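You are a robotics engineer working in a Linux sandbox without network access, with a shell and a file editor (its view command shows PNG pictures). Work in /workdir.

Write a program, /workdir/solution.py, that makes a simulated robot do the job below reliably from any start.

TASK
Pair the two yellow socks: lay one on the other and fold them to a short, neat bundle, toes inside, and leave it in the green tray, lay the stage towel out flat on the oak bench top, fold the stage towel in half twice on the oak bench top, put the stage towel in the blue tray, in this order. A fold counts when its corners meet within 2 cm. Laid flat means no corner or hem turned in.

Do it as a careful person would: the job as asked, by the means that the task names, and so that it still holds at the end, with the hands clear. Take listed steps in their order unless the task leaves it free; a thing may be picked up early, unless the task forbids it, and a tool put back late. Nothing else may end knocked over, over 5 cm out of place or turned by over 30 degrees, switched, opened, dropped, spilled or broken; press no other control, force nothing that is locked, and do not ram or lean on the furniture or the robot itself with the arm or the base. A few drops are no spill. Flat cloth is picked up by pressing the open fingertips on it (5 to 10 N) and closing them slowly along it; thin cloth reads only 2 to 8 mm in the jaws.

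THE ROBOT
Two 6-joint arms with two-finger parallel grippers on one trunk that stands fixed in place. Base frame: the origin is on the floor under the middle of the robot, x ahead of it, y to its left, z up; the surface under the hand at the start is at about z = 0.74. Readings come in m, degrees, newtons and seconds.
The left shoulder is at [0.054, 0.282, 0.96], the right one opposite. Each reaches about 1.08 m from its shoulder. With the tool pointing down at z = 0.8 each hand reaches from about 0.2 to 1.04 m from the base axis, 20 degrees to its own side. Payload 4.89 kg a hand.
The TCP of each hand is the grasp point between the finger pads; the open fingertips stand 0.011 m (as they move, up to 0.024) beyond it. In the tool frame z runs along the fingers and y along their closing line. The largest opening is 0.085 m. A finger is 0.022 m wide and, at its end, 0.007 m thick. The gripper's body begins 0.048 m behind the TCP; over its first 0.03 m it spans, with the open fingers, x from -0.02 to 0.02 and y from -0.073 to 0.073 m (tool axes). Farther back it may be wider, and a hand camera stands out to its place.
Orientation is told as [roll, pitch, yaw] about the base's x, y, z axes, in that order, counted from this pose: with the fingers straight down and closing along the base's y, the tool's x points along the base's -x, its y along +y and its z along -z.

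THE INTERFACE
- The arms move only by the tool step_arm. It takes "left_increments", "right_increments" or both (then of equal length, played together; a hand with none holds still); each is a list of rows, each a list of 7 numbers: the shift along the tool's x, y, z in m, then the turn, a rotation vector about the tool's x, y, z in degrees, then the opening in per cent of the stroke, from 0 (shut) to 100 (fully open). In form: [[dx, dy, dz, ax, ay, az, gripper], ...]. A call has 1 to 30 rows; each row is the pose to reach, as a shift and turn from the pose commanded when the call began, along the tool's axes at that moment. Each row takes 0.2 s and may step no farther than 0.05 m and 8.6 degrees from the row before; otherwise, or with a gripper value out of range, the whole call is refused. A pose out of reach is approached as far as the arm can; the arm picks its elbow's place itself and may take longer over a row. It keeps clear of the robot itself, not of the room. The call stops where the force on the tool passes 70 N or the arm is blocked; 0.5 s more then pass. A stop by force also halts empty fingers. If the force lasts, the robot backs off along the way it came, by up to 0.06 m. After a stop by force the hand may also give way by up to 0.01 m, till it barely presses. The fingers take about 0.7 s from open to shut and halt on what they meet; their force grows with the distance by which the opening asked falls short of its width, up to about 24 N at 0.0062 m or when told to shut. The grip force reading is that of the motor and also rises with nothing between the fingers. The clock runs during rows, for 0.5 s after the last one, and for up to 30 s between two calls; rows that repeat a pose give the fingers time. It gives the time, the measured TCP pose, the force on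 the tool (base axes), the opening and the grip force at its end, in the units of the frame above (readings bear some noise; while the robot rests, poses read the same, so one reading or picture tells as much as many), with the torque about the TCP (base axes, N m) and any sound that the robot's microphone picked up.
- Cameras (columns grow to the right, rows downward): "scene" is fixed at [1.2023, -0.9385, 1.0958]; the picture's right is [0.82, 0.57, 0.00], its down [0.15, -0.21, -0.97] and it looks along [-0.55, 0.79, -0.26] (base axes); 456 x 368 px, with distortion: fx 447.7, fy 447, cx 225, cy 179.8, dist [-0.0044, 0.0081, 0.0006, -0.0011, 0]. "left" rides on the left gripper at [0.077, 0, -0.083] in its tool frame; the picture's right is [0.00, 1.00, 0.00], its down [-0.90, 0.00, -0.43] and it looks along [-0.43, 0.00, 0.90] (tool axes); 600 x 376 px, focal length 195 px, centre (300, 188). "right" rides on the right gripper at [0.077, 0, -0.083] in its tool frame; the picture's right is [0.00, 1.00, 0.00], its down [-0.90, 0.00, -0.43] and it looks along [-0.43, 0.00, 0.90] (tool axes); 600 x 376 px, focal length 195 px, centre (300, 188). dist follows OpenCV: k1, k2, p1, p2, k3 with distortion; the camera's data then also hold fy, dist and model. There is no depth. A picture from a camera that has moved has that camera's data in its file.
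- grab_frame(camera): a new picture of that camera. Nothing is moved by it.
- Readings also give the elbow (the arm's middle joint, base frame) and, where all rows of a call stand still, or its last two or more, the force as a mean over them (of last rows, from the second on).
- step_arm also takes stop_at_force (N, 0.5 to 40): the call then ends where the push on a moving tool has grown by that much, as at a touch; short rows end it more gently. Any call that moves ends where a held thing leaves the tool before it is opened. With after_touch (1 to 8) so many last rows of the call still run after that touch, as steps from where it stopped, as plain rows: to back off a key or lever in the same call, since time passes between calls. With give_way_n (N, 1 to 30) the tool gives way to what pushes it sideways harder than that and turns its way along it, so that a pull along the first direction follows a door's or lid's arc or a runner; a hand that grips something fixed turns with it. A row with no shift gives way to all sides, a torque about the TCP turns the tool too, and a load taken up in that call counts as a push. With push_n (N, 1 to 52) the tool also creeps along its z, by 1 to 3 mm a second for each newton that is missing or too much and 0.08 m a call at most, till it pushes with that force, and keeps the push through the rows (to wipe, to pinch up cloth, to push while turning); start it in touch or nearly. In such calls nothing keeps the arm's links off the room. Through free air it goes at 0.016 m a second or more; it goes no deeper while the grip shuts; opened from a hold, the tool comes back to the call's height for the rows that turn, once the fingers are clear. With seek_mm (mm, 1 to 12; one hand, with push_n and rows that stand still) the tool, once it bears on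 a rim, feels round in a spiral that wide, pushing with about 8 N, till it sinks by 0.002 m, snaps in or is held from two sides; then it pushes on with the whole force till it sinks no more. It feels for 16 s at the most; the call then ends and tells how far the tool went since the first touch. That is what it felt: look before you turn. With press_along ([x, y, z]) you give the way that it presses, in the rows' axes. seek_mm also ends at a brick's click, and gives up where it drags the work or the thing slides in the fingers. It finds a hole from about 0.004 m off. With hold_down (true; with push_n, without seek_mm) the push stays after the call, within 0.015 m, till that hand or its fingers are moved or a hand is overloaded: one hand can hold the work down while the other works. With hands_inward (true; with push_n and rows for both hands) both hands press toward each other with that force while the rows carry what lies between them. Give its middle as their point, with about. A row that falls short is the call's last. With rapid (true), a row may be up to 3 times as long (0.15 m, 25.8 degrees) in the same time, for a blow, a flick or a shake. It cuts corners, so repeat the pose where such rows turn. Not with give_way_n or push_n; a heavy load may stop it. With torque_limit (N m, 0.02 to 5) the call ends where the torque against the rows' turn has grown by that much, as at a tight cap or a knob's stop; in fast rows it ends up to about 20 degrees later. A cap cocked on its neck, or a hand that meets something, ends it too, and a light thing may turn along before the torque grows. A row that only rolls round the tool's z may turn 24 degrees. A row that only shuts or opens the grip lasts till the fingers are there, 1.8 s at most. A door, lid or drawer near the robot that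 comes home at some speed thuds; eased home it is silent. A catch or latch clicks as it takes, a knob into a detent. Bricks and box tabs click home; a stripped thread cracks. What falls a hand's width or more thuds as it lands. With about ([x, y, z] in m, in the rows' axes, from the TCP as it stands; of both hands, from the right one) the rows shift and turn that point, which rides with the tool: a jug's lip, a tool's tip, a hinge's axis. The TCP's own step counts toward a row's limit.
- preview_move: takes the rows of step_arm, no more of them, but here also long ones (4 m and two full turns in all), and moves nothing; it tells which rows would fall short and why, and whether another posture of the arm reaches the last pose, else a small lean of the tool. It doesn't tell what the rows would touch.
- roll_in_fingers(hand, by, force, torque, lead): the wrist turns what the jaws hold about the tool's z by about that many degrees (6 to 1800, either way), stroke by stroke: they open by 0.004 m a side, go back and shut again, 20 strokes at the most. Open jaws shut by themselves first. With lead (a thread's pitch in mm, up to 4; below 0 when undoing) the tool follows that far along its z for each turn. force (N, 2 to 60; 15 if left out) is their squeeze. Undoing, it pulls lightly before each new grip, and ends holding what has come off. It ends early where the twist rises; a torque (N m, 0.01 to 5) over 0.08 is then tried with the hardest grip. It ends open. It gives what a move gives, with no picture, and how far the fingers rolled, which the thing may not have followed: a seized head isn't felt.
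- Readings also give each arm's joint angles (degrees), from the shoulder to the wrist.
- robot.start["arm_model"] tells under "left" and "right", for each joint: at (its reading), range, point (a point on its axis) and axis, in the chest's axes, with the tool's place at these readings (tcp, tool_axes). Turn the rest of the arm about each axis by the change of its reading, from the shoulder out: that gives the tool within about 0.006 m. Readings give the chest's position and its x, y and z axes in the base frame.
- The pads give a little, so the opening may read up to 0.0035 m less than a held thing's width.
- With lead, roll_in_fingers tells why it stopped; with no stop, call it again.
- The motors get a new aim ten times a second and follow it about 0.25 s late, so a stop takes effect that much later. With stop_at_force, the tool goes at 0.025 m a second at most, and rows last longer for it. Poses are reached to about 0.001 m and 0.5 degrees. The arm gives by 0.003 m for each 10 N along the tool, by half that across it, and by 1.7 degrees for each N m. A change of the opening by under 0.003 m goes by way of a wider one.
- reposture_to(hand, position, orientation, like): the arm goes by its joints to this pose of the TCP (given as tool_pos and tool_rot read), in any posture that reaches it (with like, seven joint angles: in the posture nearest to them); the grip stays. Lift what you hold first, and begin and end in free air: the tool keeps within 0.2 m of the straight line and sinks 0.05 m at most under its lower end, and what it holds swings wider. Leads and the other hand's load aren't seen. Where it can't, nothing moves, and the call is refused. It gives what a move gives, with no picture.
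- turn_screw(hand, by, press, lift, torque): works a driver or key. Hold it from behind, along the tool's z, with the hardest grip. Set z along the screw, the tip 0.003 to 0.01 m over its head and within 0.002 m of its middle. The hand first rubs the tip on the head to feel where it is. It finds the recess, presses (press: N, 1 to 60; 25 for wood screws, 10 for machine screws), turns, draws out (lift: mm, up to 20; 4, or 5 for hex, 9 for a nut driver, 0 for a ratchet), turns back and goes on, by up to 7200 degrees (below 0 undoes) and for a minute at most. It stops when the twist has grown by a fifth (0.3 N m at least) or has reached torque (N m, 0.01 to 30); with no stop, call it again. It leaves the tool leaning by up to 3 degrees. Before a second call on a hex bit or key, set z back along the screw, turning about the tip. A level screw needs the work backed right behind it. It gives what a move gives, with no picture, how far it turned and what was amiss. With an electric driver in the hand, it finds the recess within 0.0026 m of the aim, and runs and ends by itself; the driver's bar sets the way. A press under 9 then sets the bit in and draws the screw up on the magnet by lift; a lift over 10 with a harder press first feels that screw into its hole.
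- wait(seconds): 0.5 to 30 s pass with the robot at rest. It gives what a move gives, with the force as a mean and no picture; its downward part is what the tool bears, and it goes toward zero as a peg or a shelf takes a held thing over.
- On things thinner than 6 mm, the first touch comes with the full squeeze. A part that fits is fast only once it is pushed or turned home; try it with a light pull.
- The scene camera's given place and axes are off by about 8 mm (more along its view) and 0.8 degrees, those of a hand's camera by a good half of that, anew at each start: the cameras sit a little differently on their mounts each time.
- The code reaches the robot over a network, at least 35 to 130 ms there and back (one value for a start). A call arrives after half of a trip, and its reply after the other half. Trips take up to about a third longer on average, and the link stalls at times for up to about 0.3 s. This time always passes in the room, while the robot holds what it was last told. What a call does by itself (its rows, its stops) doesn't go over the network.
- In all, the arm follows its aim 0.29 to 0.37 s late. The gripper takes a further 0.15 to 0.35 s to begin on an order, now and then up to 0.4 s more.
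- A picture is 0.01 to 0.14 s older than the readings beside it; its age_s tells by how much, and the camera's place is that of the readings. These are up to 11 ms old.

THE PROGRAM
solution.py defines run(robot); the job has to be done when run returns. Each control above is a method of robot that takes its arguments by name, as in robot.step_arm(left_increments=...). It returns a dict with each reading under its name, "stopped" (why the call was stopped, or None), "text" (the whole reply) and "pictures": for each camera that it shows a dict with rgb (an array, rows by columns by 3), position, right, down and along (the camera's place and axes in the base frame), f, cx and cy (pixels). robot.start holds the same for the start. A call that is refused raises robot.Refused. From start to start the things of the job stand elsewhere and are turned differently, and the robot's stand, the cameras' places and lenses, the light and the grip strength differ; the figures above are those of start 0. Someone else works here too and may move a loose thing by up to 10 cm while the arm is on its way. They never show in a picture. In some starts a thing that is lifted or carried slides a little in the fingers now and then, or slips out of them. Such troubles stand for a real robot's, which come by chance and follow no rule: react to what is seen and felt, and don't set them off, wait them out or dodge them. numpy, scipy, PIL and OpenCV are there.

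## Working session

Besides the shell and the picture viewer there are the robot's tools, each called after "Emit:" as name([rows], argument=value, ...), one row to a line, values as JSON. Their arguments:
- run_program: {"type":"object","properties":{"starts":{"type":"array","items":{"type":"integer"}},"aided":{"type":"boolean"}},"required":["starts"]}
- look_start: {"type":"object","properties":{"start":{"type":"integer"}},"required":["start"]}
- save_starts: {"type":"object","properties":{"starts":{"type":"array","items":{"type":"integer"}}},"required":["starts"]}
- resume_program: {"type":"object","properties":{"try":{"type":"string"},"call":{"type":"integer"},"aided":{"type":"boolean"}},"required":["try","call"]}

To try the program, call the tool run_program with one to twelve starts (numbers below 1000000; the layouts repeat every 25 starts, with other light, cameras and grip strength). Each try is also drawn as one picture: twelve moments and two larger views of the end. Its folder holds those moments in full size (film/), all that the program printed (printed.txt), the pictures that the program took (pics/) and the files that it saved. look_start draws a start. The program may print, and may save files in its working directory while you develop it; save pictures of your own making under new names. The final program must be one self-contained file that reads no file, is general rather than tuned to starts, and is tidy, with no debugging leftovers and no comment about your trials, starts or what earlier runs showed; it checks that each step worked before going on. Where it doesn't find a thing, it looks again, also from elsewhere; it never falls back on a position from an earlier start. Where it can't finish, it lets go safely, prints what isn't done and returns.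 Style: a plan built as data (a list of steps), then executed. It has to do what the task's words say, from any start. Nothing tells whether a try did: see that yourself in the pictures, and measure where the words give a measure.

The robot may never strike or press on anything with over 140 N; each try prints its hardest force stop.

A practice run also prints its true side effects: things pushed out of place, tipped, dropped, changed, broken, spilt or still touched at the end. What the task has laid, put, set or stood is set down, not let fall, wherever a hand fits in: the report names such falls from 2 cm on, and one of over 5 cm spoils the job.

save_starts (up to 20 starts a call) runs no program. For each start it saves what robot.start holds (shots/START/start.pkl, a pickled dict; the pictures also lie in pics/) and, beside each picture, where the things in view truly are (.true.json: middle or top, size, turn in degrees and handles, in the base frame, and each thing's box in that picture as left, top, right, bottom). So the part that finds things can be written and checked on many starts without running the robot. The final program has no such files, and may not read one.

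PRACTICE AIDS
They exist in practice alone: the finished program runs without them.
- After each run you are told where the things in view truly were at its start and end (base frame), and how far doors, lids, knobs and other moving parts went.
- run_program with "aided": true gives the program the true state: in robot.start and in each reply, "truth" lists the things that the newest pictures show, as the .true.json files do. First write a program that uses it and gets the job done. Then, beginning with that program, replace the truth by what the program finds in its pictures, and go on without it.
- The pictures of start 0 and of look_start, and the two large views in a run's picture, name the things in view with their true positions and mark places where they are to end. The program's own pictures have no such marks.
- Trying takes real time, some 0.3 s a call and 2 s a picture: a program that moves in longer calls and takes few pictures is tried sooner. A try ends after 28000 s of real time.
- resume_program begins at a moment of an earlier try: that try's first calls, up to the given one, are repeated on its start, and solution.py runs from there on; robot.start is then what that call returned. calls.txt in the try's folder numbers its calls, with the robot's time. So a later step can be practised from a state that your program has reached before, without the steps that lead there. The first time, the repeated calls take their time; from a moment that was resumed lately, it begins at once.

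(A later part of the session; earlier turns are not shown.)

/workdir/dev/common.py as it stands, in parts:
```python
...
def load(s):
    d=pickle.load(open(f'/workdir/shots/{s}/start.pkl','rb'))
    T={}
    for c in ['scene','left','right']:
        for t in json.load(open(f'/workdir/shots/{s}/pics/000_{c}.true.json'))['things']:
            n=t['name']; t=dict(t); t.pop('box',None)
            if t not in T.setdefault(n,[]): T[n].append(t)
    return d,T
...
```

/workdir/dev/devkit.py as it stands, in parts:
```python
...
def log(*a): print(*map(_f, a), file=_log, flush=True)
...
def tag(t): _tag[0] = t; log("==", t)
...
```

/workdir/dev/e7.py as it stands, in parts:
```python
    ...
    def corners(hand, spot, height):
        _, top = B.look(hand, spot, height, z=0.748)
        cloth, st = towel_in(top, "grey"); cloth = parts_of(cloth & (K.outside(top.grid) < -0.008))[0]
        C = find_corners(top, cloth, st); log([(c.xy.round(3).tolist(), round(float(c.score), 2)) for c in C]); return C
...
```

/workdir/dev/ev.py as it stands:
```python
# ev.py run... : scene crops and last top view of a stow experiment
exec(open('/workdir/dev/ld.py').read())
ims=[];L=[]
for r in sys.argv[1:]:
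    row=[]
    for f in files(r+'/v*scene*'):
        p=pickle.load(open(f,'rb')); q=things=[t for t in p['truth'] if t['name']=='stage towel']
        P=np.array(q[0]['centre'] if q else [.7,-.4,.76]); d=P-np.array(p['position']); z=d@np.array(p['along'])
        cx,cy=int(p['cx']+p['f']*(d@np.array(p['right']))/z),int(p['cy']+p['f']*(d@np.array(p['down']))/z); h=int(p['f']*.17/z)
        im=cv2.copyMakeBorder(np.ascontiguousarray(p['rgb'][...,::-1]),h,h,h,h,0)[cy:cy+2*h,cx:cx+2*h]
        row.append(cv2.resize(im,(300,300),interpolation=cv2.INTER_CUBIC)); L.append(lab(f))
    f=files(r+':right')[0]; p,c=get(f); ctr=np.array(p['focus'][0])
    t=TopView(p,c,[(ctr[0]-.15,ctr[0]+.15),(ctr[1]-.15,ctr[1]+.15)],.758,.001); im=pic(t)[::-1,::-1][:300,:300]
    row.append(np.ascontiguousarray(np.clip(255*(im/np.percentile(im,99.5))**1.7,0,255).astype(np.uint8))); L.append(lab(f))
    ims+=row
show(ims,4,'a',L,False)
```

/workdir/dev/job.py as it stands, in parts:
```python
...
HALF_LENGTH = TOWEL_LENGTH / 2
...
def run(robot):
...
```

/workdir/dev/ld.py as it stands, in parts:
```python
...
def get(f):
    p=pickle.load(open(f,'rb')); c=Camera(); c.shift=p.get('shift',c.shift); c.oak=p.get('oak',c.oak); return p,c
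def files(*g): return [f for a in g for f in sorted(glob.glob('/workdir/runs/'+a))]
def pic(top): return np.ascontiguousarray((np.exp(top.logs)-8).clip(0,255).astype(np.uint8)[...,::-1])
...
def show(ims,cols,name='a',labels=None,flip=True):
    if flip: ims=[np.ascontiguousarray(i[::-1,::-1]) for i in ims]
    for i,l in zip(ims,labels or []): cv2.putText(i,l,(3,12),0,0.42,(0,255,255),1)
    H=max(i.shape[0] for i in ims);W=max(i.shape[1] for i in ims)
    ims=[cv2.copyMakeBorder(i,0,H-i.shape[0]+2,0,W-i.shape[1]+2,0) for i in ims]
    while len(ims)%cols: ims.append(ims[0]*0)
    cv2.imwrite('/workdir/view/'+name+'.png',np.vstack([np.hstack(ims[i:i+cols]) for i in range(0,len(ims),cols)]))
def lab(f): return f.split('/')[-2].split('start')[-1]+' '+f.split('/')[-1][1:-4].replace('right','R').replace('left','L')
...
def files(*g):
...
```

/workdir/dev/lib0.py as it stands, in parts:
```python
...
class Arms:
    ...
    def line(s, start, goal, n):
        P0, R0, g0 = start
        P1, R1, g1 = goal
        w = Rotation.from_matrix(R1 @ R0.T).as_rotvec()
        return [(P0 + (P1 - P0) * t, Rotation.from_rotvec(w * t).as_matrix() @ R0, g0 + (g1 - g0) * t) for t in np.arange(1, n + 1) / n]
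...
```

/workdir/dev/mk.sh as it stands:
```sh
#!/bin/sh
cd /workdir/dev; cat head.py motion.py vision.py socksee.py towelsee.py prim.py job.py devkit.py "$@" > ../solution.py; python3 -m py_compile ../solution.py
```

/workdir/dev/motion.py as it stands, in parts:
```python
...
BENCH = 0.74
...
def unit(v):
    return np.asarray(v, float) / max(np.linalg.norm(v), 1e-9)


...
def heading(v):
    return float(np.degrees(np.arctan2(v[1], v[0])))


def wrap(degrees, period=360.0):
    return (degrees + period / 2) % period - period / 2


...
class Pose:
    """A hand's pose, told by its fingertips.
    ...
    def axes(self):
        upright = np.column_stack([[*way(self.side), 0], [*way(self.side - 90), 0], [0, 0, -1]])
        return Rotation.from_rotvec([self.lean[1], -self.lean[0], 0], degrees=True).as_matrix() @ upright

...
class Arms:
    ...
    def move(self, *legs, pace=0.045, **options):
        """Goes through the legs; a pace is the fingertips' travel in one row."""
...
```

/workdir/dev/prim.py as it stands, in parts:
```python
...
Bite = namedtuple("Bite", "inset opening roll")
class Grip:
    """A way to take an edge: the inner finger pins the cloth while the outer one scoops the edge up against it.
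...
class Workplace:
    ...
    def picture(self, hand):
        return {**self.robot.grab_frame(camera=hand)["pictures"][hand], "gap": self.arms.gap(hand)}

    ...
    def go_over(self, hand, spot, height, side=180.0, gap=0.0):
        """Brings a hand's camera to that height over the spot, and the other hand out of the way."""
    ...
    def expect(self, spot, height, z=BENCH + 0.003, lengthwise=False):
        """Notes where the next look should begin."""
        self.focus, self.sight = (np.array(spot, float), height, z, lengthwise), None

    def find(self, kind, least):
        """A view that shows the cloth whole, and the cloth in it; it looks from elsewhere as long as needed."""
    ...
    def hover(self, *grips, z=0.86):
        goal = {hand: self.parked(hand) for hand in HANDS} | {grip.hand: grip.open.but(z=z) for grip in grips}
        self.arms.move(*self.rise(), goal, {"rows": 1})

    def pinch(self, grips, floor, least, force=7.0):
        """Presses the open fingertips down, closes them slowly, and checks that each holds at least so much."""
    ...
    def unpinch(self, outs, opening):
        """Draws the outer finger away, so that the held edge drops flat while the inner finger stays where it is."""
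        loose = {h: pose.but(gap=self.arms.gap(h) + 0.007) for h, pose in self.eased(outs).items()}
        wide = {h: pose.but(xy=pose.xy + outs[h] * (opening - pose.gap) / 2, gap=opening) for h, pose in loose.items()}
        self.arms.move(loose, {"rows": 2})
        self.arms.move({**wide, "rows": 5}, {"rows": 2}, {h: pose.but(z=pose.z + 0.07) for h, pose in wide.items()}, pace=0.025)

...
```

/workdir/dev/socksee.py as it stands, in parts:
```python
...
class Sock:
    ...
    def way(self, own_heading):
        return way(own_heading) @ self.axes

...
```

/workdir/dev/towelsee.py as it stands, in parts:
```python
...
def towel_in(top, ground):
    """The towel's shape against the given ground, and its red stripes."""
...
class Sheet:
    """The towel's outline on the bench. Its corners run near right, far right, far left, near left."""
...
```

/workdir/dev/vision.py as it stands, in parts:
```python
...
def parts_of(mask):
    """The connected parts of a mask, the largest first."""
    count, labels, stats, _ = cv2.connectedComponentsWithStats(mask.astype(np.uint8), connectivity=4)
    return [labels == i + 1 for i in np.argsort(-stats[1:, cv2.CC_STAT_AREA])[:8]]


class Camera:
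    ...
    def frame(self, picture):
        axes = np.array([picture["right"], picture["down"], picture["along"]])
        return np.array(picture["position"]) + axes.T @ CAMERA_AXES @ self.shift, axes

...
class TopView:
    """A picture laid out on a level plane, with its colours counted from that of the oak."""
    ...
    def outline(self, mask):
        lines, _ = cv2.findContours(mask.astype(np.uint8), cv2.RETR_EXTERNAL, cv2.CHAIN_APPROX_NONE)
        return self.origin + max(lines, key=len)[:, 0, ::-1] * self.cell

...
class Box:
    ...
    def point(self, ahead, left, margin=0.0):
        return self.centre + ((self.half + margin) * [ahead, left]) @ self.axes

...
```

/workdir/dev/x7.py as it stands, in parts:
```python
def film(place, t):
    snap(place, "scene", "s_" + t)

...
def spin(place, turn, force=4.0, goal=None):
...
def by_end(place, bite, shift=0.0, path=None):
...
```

```bash
cd /workdir/dev; cat vision.py towelsee.py devkit.py
```

```text
# ---------------------------------------------------------------- seeing

CAMERA_PLACE = np.array([0.077, 0.0, -0.083])
CAMERA_AXES = np.array([[0, 1, 0], [-0.903, 0, -0.43], [-0.43, 0, 0.903]])
OAK = np.log([208.0, 165.0, 117.0])


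def disc(radius):
    return cv2.getStructuringElement(cv2.MORPH_ELLIPSE, (2 * radius + 1, 2 * radius + 1))


def parts_of(mask):
    """The connected parts of a mask, the largest first."""
    count, labels, stats, _ = cv2.connectedComponentsWithStats(mask.astype(np.uint8), connectivity=4)
    return [labels == i + 1 for i in np.argsort(-stats[1:, cv2.CC_STAT_AREA])[:8]]


class Camera:
    """A hand camera, with what has been learnt of its mount and of its colours."""

    def __init__(self):
        self.shift, self.oak = np.zeros(3), OAK

    def learn_colours(self, picture):
        """Takes the commonest oak-like colour on the bench's plane as the one that all others are told from."""
        for spread in (0.22, 0.12, 0.07):
            top = TopView(picture, self, (BENCH_X, (-1.0, 1.0)), BENCH, 0.008)
            like = top.seen & (np.hypot(top.red, top.yellow) < spread) & (np.abs(top.light) < 0.6)
            if like.sum() > 200:
                self.oak = np.median(top.logs[like], axis=0)

    def learn_mount(self, picture):
        """Finds the camera's offset from where the open fingertips appear; tells whether both were plain to see."""
        def pixels(points, shift=0.0):
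            seen = (np.array(points) - CAMERA_PLACE - shift) @ CAMERA_AXES.T
            return np.array([picture["cx"], picture["cy"]]) + picture["f"] * seen[:, :2] / seen[:, 2:]

        bright = picture["rgb"].max(axis=2).astype(np.float32)
        steps = np.arange(-22, 22.1, 0.25)
        shifts = np.stack(np.meshgrid(steps, steps), -1).reshape(-1, 1, 2)
        corners, found = [], []
        for s in (-1, 1):
            pad = [[-0.008, s * 0.0425, 0.011], [0.011, s * 0.0425, 0.011],
                   [0.011, s * 0.0495, 0.011], [0.011, s * 0.0495, -0.004]]
            line = pixels(pad)
            spots = np.concatenate([np.linspace(a, b, 10)[1:-1] for a, b in zip(line, line[1:])])
            out = np.repeat([-s * left_of(unit(b - a)) for a, b in zip(line, line[1:])], 8, axis=0)
            deep, inside, outside, clear = (
                map_coordinates(bright, (spots + shifts + out * d).transpose(2, 0, 1)[::-1], order=1)
                for d in (-4, -1.5, 1.5, 4))
            score = (np.sqrt(np.clip((outside - inside) / (clear + 10), 0, 1)) - 0.3 * deep / (clear + 10)).mean(axis=1)
            if score.max() < 0.4:
                return False
            corners.append(pad[1])
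            found.append(line[1] + shifts[score.argmax(), 0])
        fit = least_squares(lambda shift: (pixels(corners, shift) - found).ravel(), np.zeros(3))
        if np.abs(fit.fun).max() > 1.5 or np.abs(fit.x).max() > 0.016:
            return False
        self.shift = fit.x
        return True

    def frame(self, picture):
        axes = np.array([picture["right"], picture["down"], picture["along"]])
        return np.array(picture["position"]) + axes.T @ CAMERA_AXES @ self.shift, axes

    def project(self, picture, points):
        place, axes = self.frame(picture)
        seen = (points - place) @ axes.T
        depth = np.maximum(seen[..., 2:], 1e-3)
        return np.array([picture["cx"], picture["cy"]]) + picture["f"] * seen[..., :2] / depth


class TopView:
    """A picture laid out on a level plane, with its colours counted from that of the oak."""

    def __init__(self, picture, camera, window, z, cell=0.002):
        self.origin, self.cell, self.z = np.array([window[0][0], window[1][0]]), cell, z
        self.eye = camera.frame(picture)[0]
        self.grid = np.stack(np.meshgrid(*(np.arange(a, b, cell) for a, b in window), indexing="ij"), -1)
        spots = camera.project(picture, np.dstack([self.grid, np.full(self.grid.shape[:2], z)])).astype(np.float32)
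        column, row = spots[..., 0], spots[..., 1]
        height, width = picture["rgb"].shape[:2]
        breadth = np.interp(row, [200, 222, 240, 376], [22, 26, 75, 290]) + 1000 * picture.get("gap", FULL_GAP)
        fingers = (np.abs(column - picture["cx"]) < breadth) & (row > 200)
        self.seen = (column >= 0) & (column <= width - 1) & (row >= 0) & (row <= height - 1) & ~fingers
        smooth = cv2.GaussianBlur(picture["rgb"].astype(np.float32), (0, 0), 0.7)
        self.logs = np.log(cv2.remap(smooth, column, row, cv2.INTER_LINEAR) + 8)
        r, g, b = np.moveaxis(self.logs - camera.oak, -1, 0)
        self.red, self.yellow, self.light = r - g, g - b, g

    def hide(self, box):
        """Counts a box, and what lies behind it, as unseen."""
        foot = np.array([box.point(a, b, 0.004) for a in (-1, 1) for b in (-1, 1)])
        rim = self.eye[:2] + (foot - self.eye[:2]) * (self.eye[2] - self.z) / max(self.eye[2] - box.top, 0.02)
        self.seen &= ~self.filled(cv2.convexHull(np.vstack([foot, rim]).astype(np.float32))[:, 0])

    def tidy(self, mask, close=0.003, clear=0.003):
        mask = cv2.morphologyEx((mask & self.seen).astype(np.uint8), cv2.MORPH_CLOSE, disc(round(close / self.cell)))
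        return cv2.morphologyEx(mask, cv2.MORPH_OPEN, disc(round(clear / self.cell))) > 0

    def coloured(self, name):
        red, yellow, light = self.red, self.yellow, self.light
        return self.tidy({
            "oak": (np.abs(red) < 0.12) & (np.abs(yellow) < 0.17) & (light > -0.9),
            "sock": (yellow > 0.22) & (np.abs(red) < 0.2) & (light > -0.9),
            "blue": (red < -0.33) & (yellow < -0.42) & (light > -1.5),
            "green": (red < -0.3) & (yellow > -0.25) & (light > -1.7),
            "grey": (np.abs(yellow - self.grey()) < 0.055) & (np.abs(red + 0.23) < 0.11) & (light > -1.3),
        }[name])

    def grey(self):
        """The tint of the basket, the coldest of the neutral things."""
        neutral = self.seen & (np.abs(self.red + 0.23) < 0.1) & (np.abs(self.yellow + 0.41) < 0.13) & (self.light > -1)
        return np.percentile(self.yellow[neutral], 30) if neutral.any() else -0.39

    def area(self, mask):
        return mask.sum() * self.cell ** 2

    def cut_off(self, mask):
        """The share of a shape's edge that borders on the unseen."""
        edge = (cv2.dilate(mask.astype(np.uint8), disc(2)) > 0) & ~mask
        return (edge & ~self.seen).sum() / max(edge.sum(), 1)

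    def outline(self, mask):
        lines, _ = cv2.findContours(mask.astype(np.uint8), cv2.RETR_EXTERNAL, cv2.CHAIN_APPROX_NONE)
        return self.origin + max(lines, key=len)[:, 0, ::-1] * self.cell

    def filled(self, polygon):
        mask = np.zeros(self.seen.shape, np.uint8)
        corners = np.round((np.asarray(polygon) - self.origin)[:, ::-1] / self.cell * 16).astype(np.int32)
        return cv2.fillPoly(mask, [corners], 1, shift=4) > 0

    def at(self, values, points):
        index = np.moveaxis((np.asarray(points) - self.origin) / self.cell, -1, 0)
        return map_coordinates(values.astype(np.float32), index, order=1, mode="nearest")


class Box:
    """An open box on the bench. Its first axis points away from the robot, its second to the left."""

    def __init__(self, points, height):
        (x, y), (a, b), angle = cv2.minAreaRect(np.asarray(points, np.float32) * 1000)
        turn = wrap(angle, 90)
        self.centre, self.top = np.array([x, y]) / 1000, BENCH + height
        self.axes = np.array([way(turn), way(turn + 90)])
        self.half = np.array([a, b] if abs(wrap(angle - turn, 180)) < 45 else [b, a]) / 2000

    def point(self, ahead, left, margin=0.0):
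        return self.centre + ((self.half + margin) * [ahead, left]) @ self.axes

    def outside(self, points):
        """How far points lie outside the walls; below zero within them."""
        return (np.abs((np.asarray(points)[..., :2] - self.centre) @ self.axes.T) - self.half).max(axis=-1)

    def clearance(self, points):
        return np.maximum(np.abs(self.outside(points) + 0.003) - 0.003, points[..., 2] - self.top).min()


def find_box(picture, camera, colour, height, least):
    """The box of that colour: what shows it both at the height of its rim and at that of its foot."""
    rim, foot = (TopView(picture, camera, ((BENCH_X[0], 1.2), (-1.0, 1.0)), BENCH + z, 0.003) for z in (height, 0.002))
    hulls = []
    for top in (rim, foot):
        parts = parts_of(top.coloured(colour))
        if not parts:
            return None
        hulls.append(top.filled(cv2.convexHull(top.outline(parts[0]).astype(np.float32))[:, 0]))
    mask = hulls[0] & hulls[1]
    if rim.area(mask) < least:
        return None
    box = Box(rim.outline(mask), height)
    return box if rim.area(mask) > 0.88 * 4 * box.half.prod() else None


def find_front(picture, camera, y):
    """How far ahead the oak begins, or None."""
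    top = TopView(picture, camera, ((0.4, 0.7), (y - 0.2, y + 0.2)), BENCH, 0.001)
    rise = np.where(top.seen[:-4] & top.seen[4:] & (np.abs(top.light[4:]) < 0.4), top.light[4:] - top.light[:-4], 0)
    profile = np.median(rise, axis=1)
    return top.grid[profile.argmax() + 4, 0, 0] + 0.002 if profile.max() > 0.2 else None

# ---------------------------------------------------------------- towel

TOWEL_WIDTH, TOWEL_LENGTH, STRIPE_INSET = 0.298, 0.436, 0.037


class Corner:
    """A corner of the towel that lies open, with the ways inward along its short and its long edge."""

    def __init__(self, xy, turn, mirror, score=0.0):
        self.xy, self.mirror, self.score = np.array(xy), mirror, score
        self.short, self.long = way(turn), way(turn + 90 * mirror)


def towel_in(top, ground):
    """The towel's shape against the given ground, and its red stripes."""
    stripes = (top.red > -0.04) & (top.yellow < -0.2) & (top.red - top.yellow > 0.3) & top.seen
    if ground == "grey":
        cloth = (top.yellow > top.grey() + 0.045) & (top.yellow < -0.12)
    else:
        tint = top.red + top.yellow
        cloth = (tint < -0.3) & (top.red > -0.33) & (top.light > -0.9)
        no_glare = top.tidy(stripes | cloth & ((tint < -0.39) & (top.yellow < -0.24) | (top.light < 0)), 0.004, 0.004)
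        cloth &= cv2.dilate(no_glare.astype(np.uint8), disc(round(0.004 / top.cell))) > 0
    return top.tidy(cloth | stripes, 0.004, 0.004), stripes


def find_corners(top, cloth, stripes):
    """Places where two edges meet squarely and a stripe runs beside one of them, the surest first."""
    size = int(0.07 / top.cell)
    offsets = np.stack(np.meshgrid(*[np.arange(-size, size + 1) * top.cell] * 2, indexing="ij"), -1)
    ground, cloth, stripes = (m.astype(np.float32) for m in (top.seen & ~cloth, cloth, stripes))
    poses, best, index = [], np.zeros(cloth.shape, np.float32), np.zeros(cloth.shape, int)

    def share(values, stencil):
        return cv2.filter2D(values, -1, stencil.astype(np.float32) / stencil.sum(), borderType=cv2.BORDER_CONSTANT)

    for mirror in (1, -1):
        for turn in range(0, 360, 6):
            a, b = offsets @ way(turn), offsets @ way(turn + 90 * mirror)
            near, depth = (a < 0.055) & (b < 0.04), np.minimum(a, b)
            score = (share(cloth, near & (depth > 0) & (depth < 0.01)) * share(ground, near & (depth < 0) & (depth > -0.01))) ** 2
            score *= np.clip(0.3 + 1.5 * share(stripes, near & (b > 0) & (np.abs(a - STRIPE_INSET) < 0.007)), 0, 1)
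            index[score > best] = len(poses)
            best = np.maximum(best, score)
            poses.append((turn, mirror))
    corners = []
    while len(corners) < 4 and best.max() > 0.45:
        spot = np.unravel_index(best.argmax(), best.shape)
        corners.append(Corner(top.grid[spot], *poses[index[spot]], best[spot]))
        best[np.linalg.norm(top.grid - top.grid[spot], axis=-1) < 0.04] = 0
    return corners


def sharpened(outline, corner):
    """Where the straight edges on both sides of a rounded corner of an outline meet."""
    index = int(np.linalg.norm(outline - corner, axis=1).argmin())
    lines = []
    for sense in (1, -1):
        run = outline[(index + sense * np.arange(min(40, len(outline) // 4))) % len(outline)]
        run = run[np.abs(np.linalg.norm(run - corner, axis=1) - 0.03) < 0.021]
        if len(run) < 5:
            return np.array(corner)
        dx, dy, x, y = cv2.fitLine(run.astype(np.float32), cv2.DIST_L2, 0, 0.01, 0.01).ravel()
        lines.append((-dy, dx, dx * y - dy * x))
    normals, offsets = np.array(lines)[:, :2], np.array(lines)[:, 2]
    if abs(np.linalg.det(normals)) < 0.7:
        return np.array(corner)
    meeting = np.linalg.solve(normals, offsets)
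    return meeting if dist(meeting, corner) < 0.015 else np.array(corner)


class Sheet:
    """The towel's outline on the bench. Its corners run near right, far right, far left, near left."""

    def __init__(self, top, mask):
        self.outline, self.area = top.outline(mask), top.area(mask)
        frame = Box(self.outline, 0)
        self.centre, self.axes, self.size = frame.centre, frame.axes, 2 * frame.half
        own = (self.outline - self.centre) @ self.axes.T
        tips = [self.outline[(own @ d).argmax()] for d in ((-1, -1), (1, -1), (1, 1), (-1, 1))]
        self.corners = np.array([sharpened(self.outline, tip) for tip in tips], float)
        self.sides = np.linalg.norm(np.roll(self.corners, -1, axis=0) - self.corners, axis=1)
        self.bluntness = max(dist(tip, frame.point(*np.sign((tip - self.centre) @ self.axes.T))) for tip in tips)

    def excess(self, ahead, across):
        """By how much the sides are longer than they should be."""
        return self.sides - [ahead, across, ahead, across]

    def far_edge(self, spot):
        """The point of the outline that lies straight ahead of a spot within it."""
        own = (self.outline - spot) @ self.axes.T
        return self.outline[np.where(np.abs(own[:, 1]) < 0.003, own[:, 0], -1).argmax()]


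# ---- development only
import os, pickle, time
_log = open("log.txt", "w")
def _f(v):
    if isinstance(v, np.ndarray): return np.round(v.astype(float), 3).tolist()
    if isinstance(v, (float, np.floating)): return round(float(v), 3)
    if isinstance(v, dict): return {k: _f(x) for k, x in v.items()}
    if isinstance(v, (list, tuple)): return [_f(x) for x in v]
    return v
def log(*a): print(*map(_f, a), file=_log, flush=True)
def start_no(): return int(os.getcwd().split("start")[-1].split("_")[0])
WATCH = 3000
_t = [time.time()]
def note(self, part, options):
    r = self.reading; now = time.time()
    f = lambda v, n=1: np.round(v, n).tolist()
    log(f"[{r['t']:.1f} +{now-_t[0]:.0f}] n{len(part)}", options or '', r["stopped"] or '', *[
        f"{h[0]}: {f([*p.xy, p.z], 3)} s{p.side:.0f} l{f(p.lean, 0)} e{f((np.array(r[h+'_tool_pos']) - p.tcp()) * 1000)} F{f(self.force(h))} gap {self.gap(h)*1000:.1f}" for h, p in part[-1].items()])
    _t[0] = now
    extra = [l for l in r["text"].split("\n") if not l.startswith(("t:", "left_", "right_", "chest", "left joints", "right joints", "stopped in"))]
    if extra: log("   NOTE", extra)
_n = [0]
_tag = [""]
def things(t, name): return [x for x in t or [] if x["name"] == name]
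def truth_line(t, say=""):
    for q in things(t, "stage towel" if "towel" in _tag[0] or "press" in _tag[0] else "yellow sock"):
        C = np.array(q["corners"]); m = C[:, :2].mean(0); C = C[np.argsort([(heading(c[:2] - m) + 180) % 360 for c in C])]
        log("   TRUE", say, q["centre"], C, "top", q["top_z"], "sides", np.linalg.norm((np.roll(C, -1, 0) - C)[:, :2], axis=1))
def peek(place, say): truth_line(place.arms.reading.get("truth"), say)
def snap(place, cam, tag="", **more):
    r = place.robot.grab_frame(camera=cam)
    p = r["pictures"][cam]; _n[0] += 1
    pickle.dump(dict(p, truth=r.get("truth"), **more), open(f"v{_n[0]:03d}_{cam}_{tag}.pkl", "wb"))
    log("look", _n[0], cam, tag); truth_line(r.get("truth"))
    return p
def _picture(self, hand):
    p = snap(self, hand, _tag[0], shift=self.cameras[hand].shift, oak=self.cameras[hand].oak, gap=self.arms.gap(hand), focus=self.focus)
    return {**p, "gap": self.arms.gap(hand)}
Workplace.picture = _picture
def tag(t): _tag[0] = t; log("==", t)
_run = run
def run(robot):
    import signal
    def _out(*a): raise KeyboardInterrupt("watchdog")
    signal.signal(signal.SIGALRM, _out); signal.alarm(WATCH)
    globals().get("main", _run)(robot)
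```

```bash
cd /workdir/dev; cat ld.py; cat cv.py; python3 ev.py 036_start150
```

```text
import pickle,glob,sys
def log(*a): pass
exec(''.join(open('/workdir/dev/'+f).read() for f in ['head.py','motion.py','vision.py','socksee.py','towelsee.py','prim.py','job.py']))
def get(f):
    p=pickle.load(open(f,'rb')); c=Camera(); c.shift=p.get('shift',c.shift); c.oak=p.get('oak',c.oak); return p,c
def files(*g): return [f for a in g for f in sorted(glob.glob('/workdir/runs/'+a))]
def pic(top): return np.ascontiguousarray((np.exp(top.logs)-8).clip(0,255).astype(np.uint8)[...,::-1])
def gray(v,lo,hi): return cv2.cvtColor((np.clip((v-lo)/(hi-lo),0,1)*255).astype(np.uint8),cv2.COLOR_GRAY2BGR)
def px(top,P): return np.round((np.asarray(P)-top.origin)[...,::-1]/top.cell).astype(np.int32)
def show(ims,cols,name='a',labels=None,flip=True):
    if flip: ims=[np.ascontiguousarray(i[::-1,::-1]) for i in ims]
    for i,l in zip(ims,labels or []): cv2.putText(i,l,(3,12),0,0.42,(0,255,255),1)
    H=max(i.shape[0] for i in ims);W=max(i.shape[1] for i in ims)
    ims=[cv2.copyMakeBorder(i,0,H-i.shape[0]+2,0,W-i.shape[1]+2,0) for i in ims]
    while len(ims)%cols: ims.append(ims[0]*0)
    cv2.imwrite('/workdir/view/'+name+'.png',np.vstack([np.hstack(ims[i:i+cols]) for i in range(0,len(ims),cols)]))
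def lab(f): return f.split('/')[-2].split('start')[-1]+' '+f.split('/')[-1][1:-4].replace('right','R').replace('left','L')
_files=files
def files(*g):
    out=[]
    for a in g:
        if ':' in a:
            d,tags=a.split(':')
            for r in sorted(glob.glob('/workdir/runs/'+d)):
                for t in tags.split(','):
                    k=-1
                    if '@' in t: t,k=t.split('@'); k=int(k)
                    out+=sorted(glob.glob(r+'/v*'+t+'*.pkl'))[k:][:1]
        else: out+=_files(a)
    return out
# cv.py out cols half cell z globs : top views centred on the cloth
exec(open('/workdir/dev/ld.py').read())
out,cols,half,cell,z=sys.argv[1],int(sys.argv[2]),float(sys.argv[3]),float(sys.argv[4]),float(sys.argv[5])
ims=[];L=[]
for f in files(*sys.argv[6:]):
    p,c=get(f); ctr=np.array(p['focus'][0])
    t=TopView(p,c,[(ctr[0]-.2,ctr[0]+.2),(ctr[1]-.2,ctr[1]+.2)],z,.004)
    m=parts_of(towel_in(t,'oak')[0] if 'towel' in f or 'press' in f else t.coloured('sock'))
    if m: g=t.grid[m[0]]; ctr=(g.min(0)+g.max(0))/2
    t=TopView(p,c,[(ctr[0]-half,ctr[0]+half),(ctr[1]-half,ctr[1]+half)],z,cell); im=pic(t)
    im=np.clip(255*(im/np.percentile(im,99.5))**1.7,0,255).astype(np.uint8)
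    for x in np.arange(.5,1.2,.05):
        for y in np.arange(-.8,.7,.05): cv2.drawMarker(im,tuple(map(int,px(t,(x,y)))),(255,60,0),0,3)
    ims.append(im); L.append(lab(f)+' %.2f %.2f'%tuple(ctr))
show(ims,cols,out,L)
```

View /workdir/view/a.png

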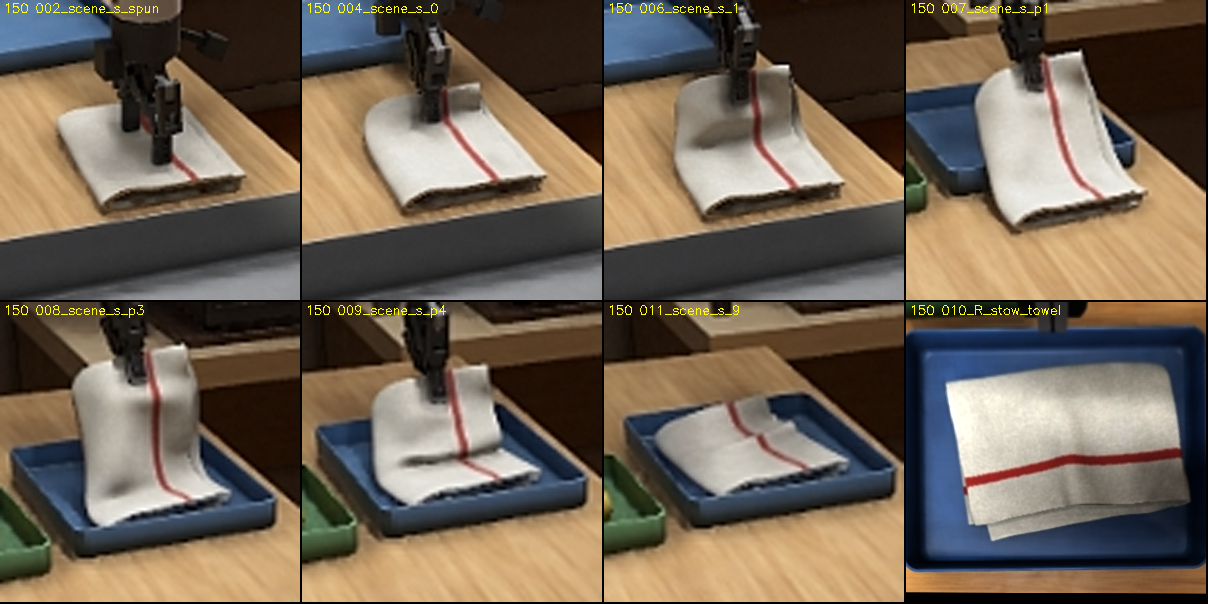

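```bash
cd /workdir/dev; cat >> x7.py <<'EOF'

def closeup(place, which, t):
    top, cloth = place.find("towel", 0.012)
    sheet = Sheet(top, cloth); focus = place.focus
    c = sheet.corners[which]
    place.focus = (c,) + focus[1:]
    tag("cu" + t)
    out = unit(c - sheet.centre)
    place.go_over("right", c + out * 0.07, 0.16); place.picture("right")
    tag("stow_towel"); place.focus = focus
    place.sight = (place.arms.reading, top, cloth)
EOF
cat > xp.py <<'EOF'

def experiment(place):
    closeup(place, 2, "a")
    spin(place, 90)
    end = place.boxes["blue"].half[1] + HALF_LENGTH / 2 - 0.04
    by_end(place, Bite(0.04, 0.055, 14), path=((-0.04, 0.075, 25), (0.03, 0.085, 25), (0.07, 0.075, 25), (0.11, 0.05, 25), (0.15, 0.03, 20), (end, 0.024, 12)))
    closeup(place, 3, "b")
EOF
./mk.sh xs.py x7.py xp.py
```

```text
(no output)
```

Emit:
resume_program(try="032_start150", call=131, aided=true)

```text
start 150: the program ran to its end; ended at 323 s after 34 calls; force stops 0; side effects: none; picture: runs/037_start150/film.png
truly, at the start (base frame, m): green tray inside top [0.943, -0.358, 0.744], turned -87.0 degrees; yellow sock middle [0.729, 0.008, 0.742]; yellow sock middle [0.891, 0.009, 0.743]; stage towel middle [0.809, 0.403, 0.768]; oak bench top top [0.949, -0.15, 0.74], turned -90.0 degrees; blue tray inside top [0.711, -0.434, 0.744], turned -89.0 degrees; blue tray middle [0.711, -0.434, 0.757], turned -89.0 degrees; grey basket middle [0.832, 0.406, 0.775], turned -94.0 degrees
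truly, at the end (base frame, m): green tray inside top [0.943, -0.358, 0.744], turned -87.0 degrees; yellow sock middle [0.945, -0.366, 0.76]; yellow sock middle [0.95, -0.366, 0.76]; stage towel middle [0.707, -0.422, 0.757]; oak bench top top [0.949, -0.15, 0.74], turned -90.0 degrees; blue tray inside top [0.711, -0.434, 0.744], turned -89.0 degrees; blue tray middle [0.711, -0.434, 0.757], turned -89.0 degrees; green tray middle [0.943, -0.358, 0.757], turned -87.0 degrees; grey basket middle [0.83, 0.406, 0.775], turned -94.0 degrees
```

```bash
cd /workdir/dev; cat > ev.py <<'EOF'
# ev.py run... : scene crops and last top view of a stow experiment
exec(open('/workdir/dev/ld.py').read())
ims=[];L=[]
def look(f,h,z):
    p,c=get(f); ctr=np.array(p['focus'][0])
    t=TopView(p,c,[(ctr[0]-h,ctr[0]+h),(ctr[1]-h,ctr[1]+h)],z,h/150); im=pic(t)[::-1,::-1][:300,:300]
    im=np.ascontiguousarray(np.clip(255*(im/np.percentile(im,99.5))**1.7,0,255).astype(np.uint8))
    cv2.line(im,(10,290),(10+int(.02*150/h),290),(0,0,255),2)
    return im
for r in sys.argv[1:]:
    row=[]
    for f in files(r+'/v*scene*'):
        p=pickle.load(open(f,'rb')); q=things=[t for t in p['truth'] if t['name']=='stage towel']
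        P=np.array(q[0]['centre'] if q else [.7,-.4,.76]); d=P-np.array(p['position']); z=d@np.array(p['along'])
        cx,cy=int(p['cx']+p['f']*(d@np.array(p['right']))/z),int(p['cy']+p['f']*(d@np.array(p['down']))/z); h=int(p['f']*.17/z)
        im=cv2.copyMakeBorder(np.ascontiguousarray(p['rgb'][...,::-1]),h,h,h,h,0)[cy:cy+2*h,cx:cx+2*h]
        row.append(cv2.resize(im,(300,300),interpolation=cv2.INTER_CUBIC)); L.append(lab(f))
    for f in files(r+'/v*right_stow*')[:1]+files(r+'/v*right_stow*')[-1:]: row.append(look(f,.15,.758)); L.append(lab(f))
    for f in files(r+'/v*_cu*'): row.append(look(f,.05,.754)); L.append(lab(f))
    ims+=row
show(ims,4,'a',L,False)
EOF
python3 ev.py 037_start150
```

```text
(no output)
```

View /workdir/view/a.png

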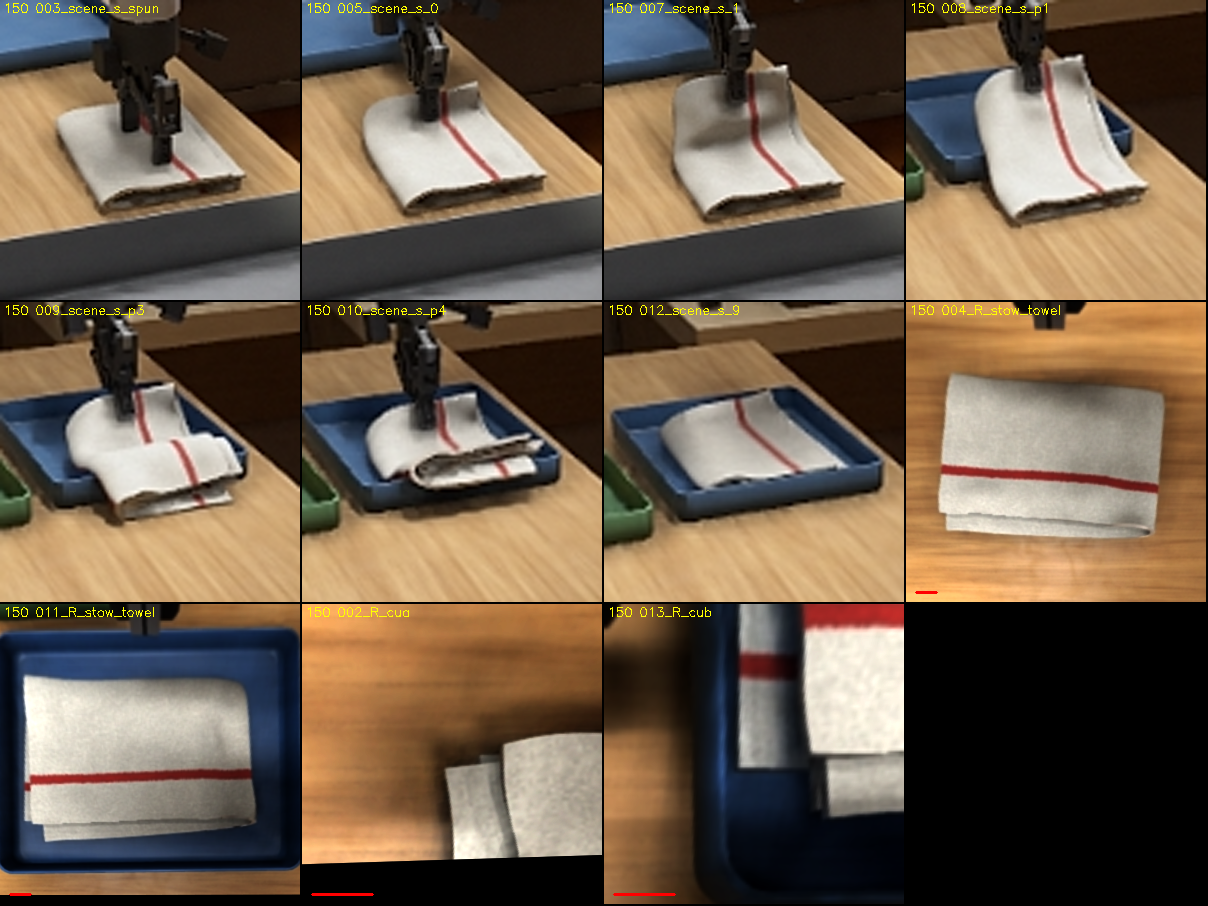

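```bash
cd /workdir/dev; ls ../runs/032_start150/*.pkl | xargs -n1 basename | tr '\n' ' '; cat > cz.py <<'EOF'
# cz.py out cols half z which globs : zoom on a corner of the packet
exec(open('/workdir/dev/ld.py').read())
out,cols,h,z,which=sys.argv[1],int(sys.argv[2]),float(sys.argv[3]),float(sys.argv[4]),int(sys.argv[5])
ims=[];L=[]; N=int(1200/cols)
for f in files(*sys.argv[6:]):
    p,c=get(f); ctr=np.array(p['focus'][0]); eye=c.frame(p)[0]
    if 'NEAR' in __import__('os').environ: ctr=eye[:2]
    t=TopView(p,c,[(ctr[0]-.25,ctr[0]+.25),(ctr[1]-.25,ctr[1]+.25)],z,.002)
    m=parts_of(towel_in(t,'oak')[0]); g=t.grid[m[0]]
    d=np.array(((-1, -1), (1, -1), (1, 1), (-1, 1))[which]); ctr=g[(g@d).argmax()]-d*h*.3
    t=TopView(p,c,[(ctr[0]-h,ctr[0]+h),(ctr[1]-h,ctr[1]+h)],z,2*h/N); im=pic(t)[::-1,::-1][:N,:N]
    im=np.ascontiguousarray(np.clip(255*(im/np.percentile(im,99.5))**1.7,0,255).astype(np.uint8))
    cv2.line(im,(10,N-8),(10+int(.02*N/2/h),N-8),(0,0,255),2)
    cv2.putText(im,'%.2f %.2f'%tuple((eye[:2]-ctr)/(eye[2]-z)),(N-80,N-6),0,.4,(0,255,255),1)
    ims.append(im); L.append(lab(f))
show(ims,cols,out,L,False)
EOF
python3 cz.py a 6 .035 .755 2 '032_start*:quarter_towel,press_second'
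```

```text
v001_left_find_boxes.pkl v002_right_find_boxes.pkl v003_left_find_boxes.pkl v004_right_find_boxes.pkl v005_right_find_boxes.pkl v006_right_stack_socks.pkl v007_right_stack_socks.pkl v008_right_stack_socks.pkl v009_right_stack_socks.pkl v010_left_fold_toes.pkl v011_right_fold_toes.pkl v012_right_fold_heels.pkl v013_right_fold_heels.pkl v014_right_stow_bundle.pkl v015_right_stow_bundle.pkl v016_right_stow_bundle.pkl v017_left_draw_basket.pkl v018_left_spread_towel.pkl v019_left_spread_towel.pkl v020_right_spread_towel.pkl v021_right_spread_towel.pkl v022_left_halve_towel.pkl v023_right_halve_towel.pkl v024_left_halve_towel.pkl v025_right_halve_towel.pkl v026_left_halve_towel.pkl v027_right_halve_towel.pkl v028_left_halve_towel.pkl v029_right_halve_towel.pkl v030_right_halve_towel.pkl v031_right_press_first_fold.pkl v032_left_quarter_towel.pkl v033_right_quarter_towel.pkl v034_left_quarter_towel.pkl v035_right_quarter_towel.pkl v036_left_quarter_towel.pkl v037_right_quarter_towel.pkl v038_left_quarter_towel.pkl v039_right_quarter_towel.pkl v040_left_quarter_towel.pkl v041_right_quarter_towel.pkl v042_right_quarter_towel.pkl v043_left_press_second_fold.pkl v044_right_stow_towel.pkl v045_right_stow_towel.pkl v046_right_stow_towel.pkl v047_right_stow_towel.pkl 
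```

View /workdir/view/a.png

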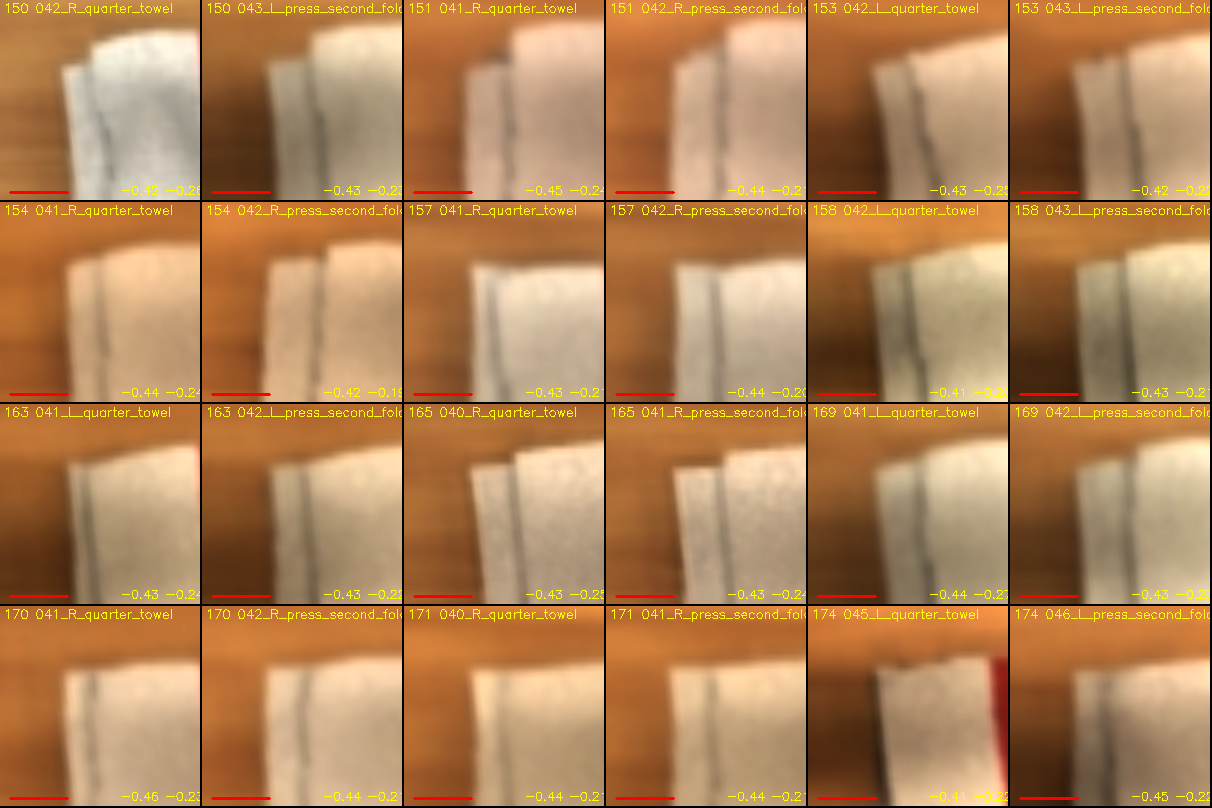

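```bash
cd /workdir/dev; for s in 150 151 153 154 157 158; do grep -A40 "RESULT 2" ../runs/032_start$s/log.txt | grep -m1 "TRUE" | sed 's/.*top/top/' ; grep -A30 "== press_second" ../runs/032_start$s/log.txt | grep -m1 "TRUE" | sed 's/.*top/   top/'; done
cat >> x7.py <<'EOF'

def hang_lay(place, bite, shift=0.0, back=15, path=None):
    arms = place.arms
    top, cloth = place.find("towel", 0.012)
    sheet, heart = Sheet(top, cloth), top.grid[cloth].mean(axis=0)
    own = (sheet.outline - heart) @ sheet.axes.T
    edge = sheet.outline[np.where(np.abs(own[:, 1] - shift) < 0.003, -own[:, 0], -1).argmax()]
    grip = Grip("right", edge, -sheet.axes[0], bite, -1); log(grip.open.side, grip.open.lean)
    tray = place.boxes["blue"]
    place.hover(grip)
    place.pinch([grip], BENCH + 0.002, 0.003)
    film(place, "0")
    inward, wall = -tray.axes[1], tray.point(0, 1) - tray.axes[0] * shift
    first = heading(grip.out); last = first + wrap(heading(inward) - first)
    def held(xy, height, turn, back=back):
        return {"right": Pose(xy, BENCH + height, grip.shut.side + turn - first, - way(turn) * back)}
    arms.move(*[held(grip.shut.xy - grip.out * b, z, first) for b, z in ((0.025, 0.06), (0.065, 0.1), (0.11, 0.145), (0.15, 0.19), (0.16, 0.215))], {"rows": 1}, pace=0.02)
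    film(place, "1")
    arms.move(held(wall - inward * 0.04, 0.215, last), {"rows": 2}, pace=0.02)
    film(place, "2")
    end = tray.half[1] + HALF_LENGTH / 2 - grip.bite.inset
    path = path or ((-0.03, 0.195), (0.02, 0.175), (0.065, 0.155), (0.09, 0.14), (0.136, 0.104), (0.179, 0.064), (end, 0.024))
    for i, (depth, height) in enumerate(path):
        arms.move(held(wall + inward * depth, height, last), pace=0.02)
        if i in (1, 2, 3, 5): film(place, "p%d" % i)
    place.unpinch({"right": inward}, grip.bite.inset + 0.017)
    place.expect(tray.centre, 0.28, BENCH + 0.019); place.find("towel", 0.012); film(place, "9")
EOF
cat > xp.py <<'EOF'

def experiment(place):
    hang_lay(place, Bite(0.04, 0.055, 14))
    closeup(place, 3, "b")
EOF
./mk.sh xs.py x7.py xp.py
```

```text
top 0.779 sides [0.217, 0.156, 0.213, 0.133]
   top 0.782 sides [0.217, 0.161, 0.213, 0.14]
top 0.784 sides [0.218, 0.148, 0.217, 0.136]
   top 0.784 sides [0.218, 0.15, 0.218, 0.139]
top 0.779 sides [0.216, 0.16, 0.209, 0.137]
   top 0.781 sides [0.216, 0.164, 0.21, 0.142]
top 0.781 sides [0.217, 0.157, 0.199, 0.145]
   top 0.78 sides [0.203, 0.161, 0.2, 0.147]
top 0.781 sides [0.218, 0.156, 0.215, 0.134]
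   top 0.78 sides [0.215, 0.159, 0.213, 0.14]
top 0.78 sides [0.216, 0.155, 0.212, 0.139]
   top 0.781 sides [0.216, 0.156, 0.213, 0.142]
```

Emit:
resume_program(try="032_start150", call=131, aided=true)

```text
start 150: the program ran to its end; ended at 312 s after 29 calls; force stops 0; side effects: none; picture: runs/038_start150/film.png
truly, at the start (base frame, m): green tray inside top [0.943, -0.358, 0.744], turned -87.0 degrees; yellow sock middle [0.729, 0.008, 0.742]; yellow sock middle [0.891, 0.009, 0.743]; stage towel middle [0.809, 0.403, 0.768]; oak bench top top [0.949, -0.15, 0.74], turned -90.0 degrees; blue tray inside top [0.711, -0.434, 0.744], turned -89.0 degrees; blue tray middle [0.711, -0.434, 0.757], turned -89.0 degrees; grey basket middle [0.832, 0.406, 0.775], turned -94.0 degrees
truly, at the end (base frame, m): green tray inside top [0.943, -0.358, 0.744], turned -87.0 degrees; yellow sock middle [0.945, -0.366, 0.76]; yellow sock middle [0.95, -0.366, 0.76]; stage towel middle [0.711, -0.396, 0.757]; oak bench top top [0.949, -0.15, 0.74], turned -90.0 degrees; blue tray inside top [0.711, -0.434, 0.744], turned -89.0 degrees; green tray middle [0.943, -0.358, 0.757], turned -87.0 degrees; blue tray middle [0.711, -0.434, 0.757], turned -89.0 degrees; grey basket middle [0.83, 0.406, 0.775], turned -94.0 degrees
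```

```bash
cd /workdir/dev; python3 ev.py 038_start150
```

```text
(no output)
```

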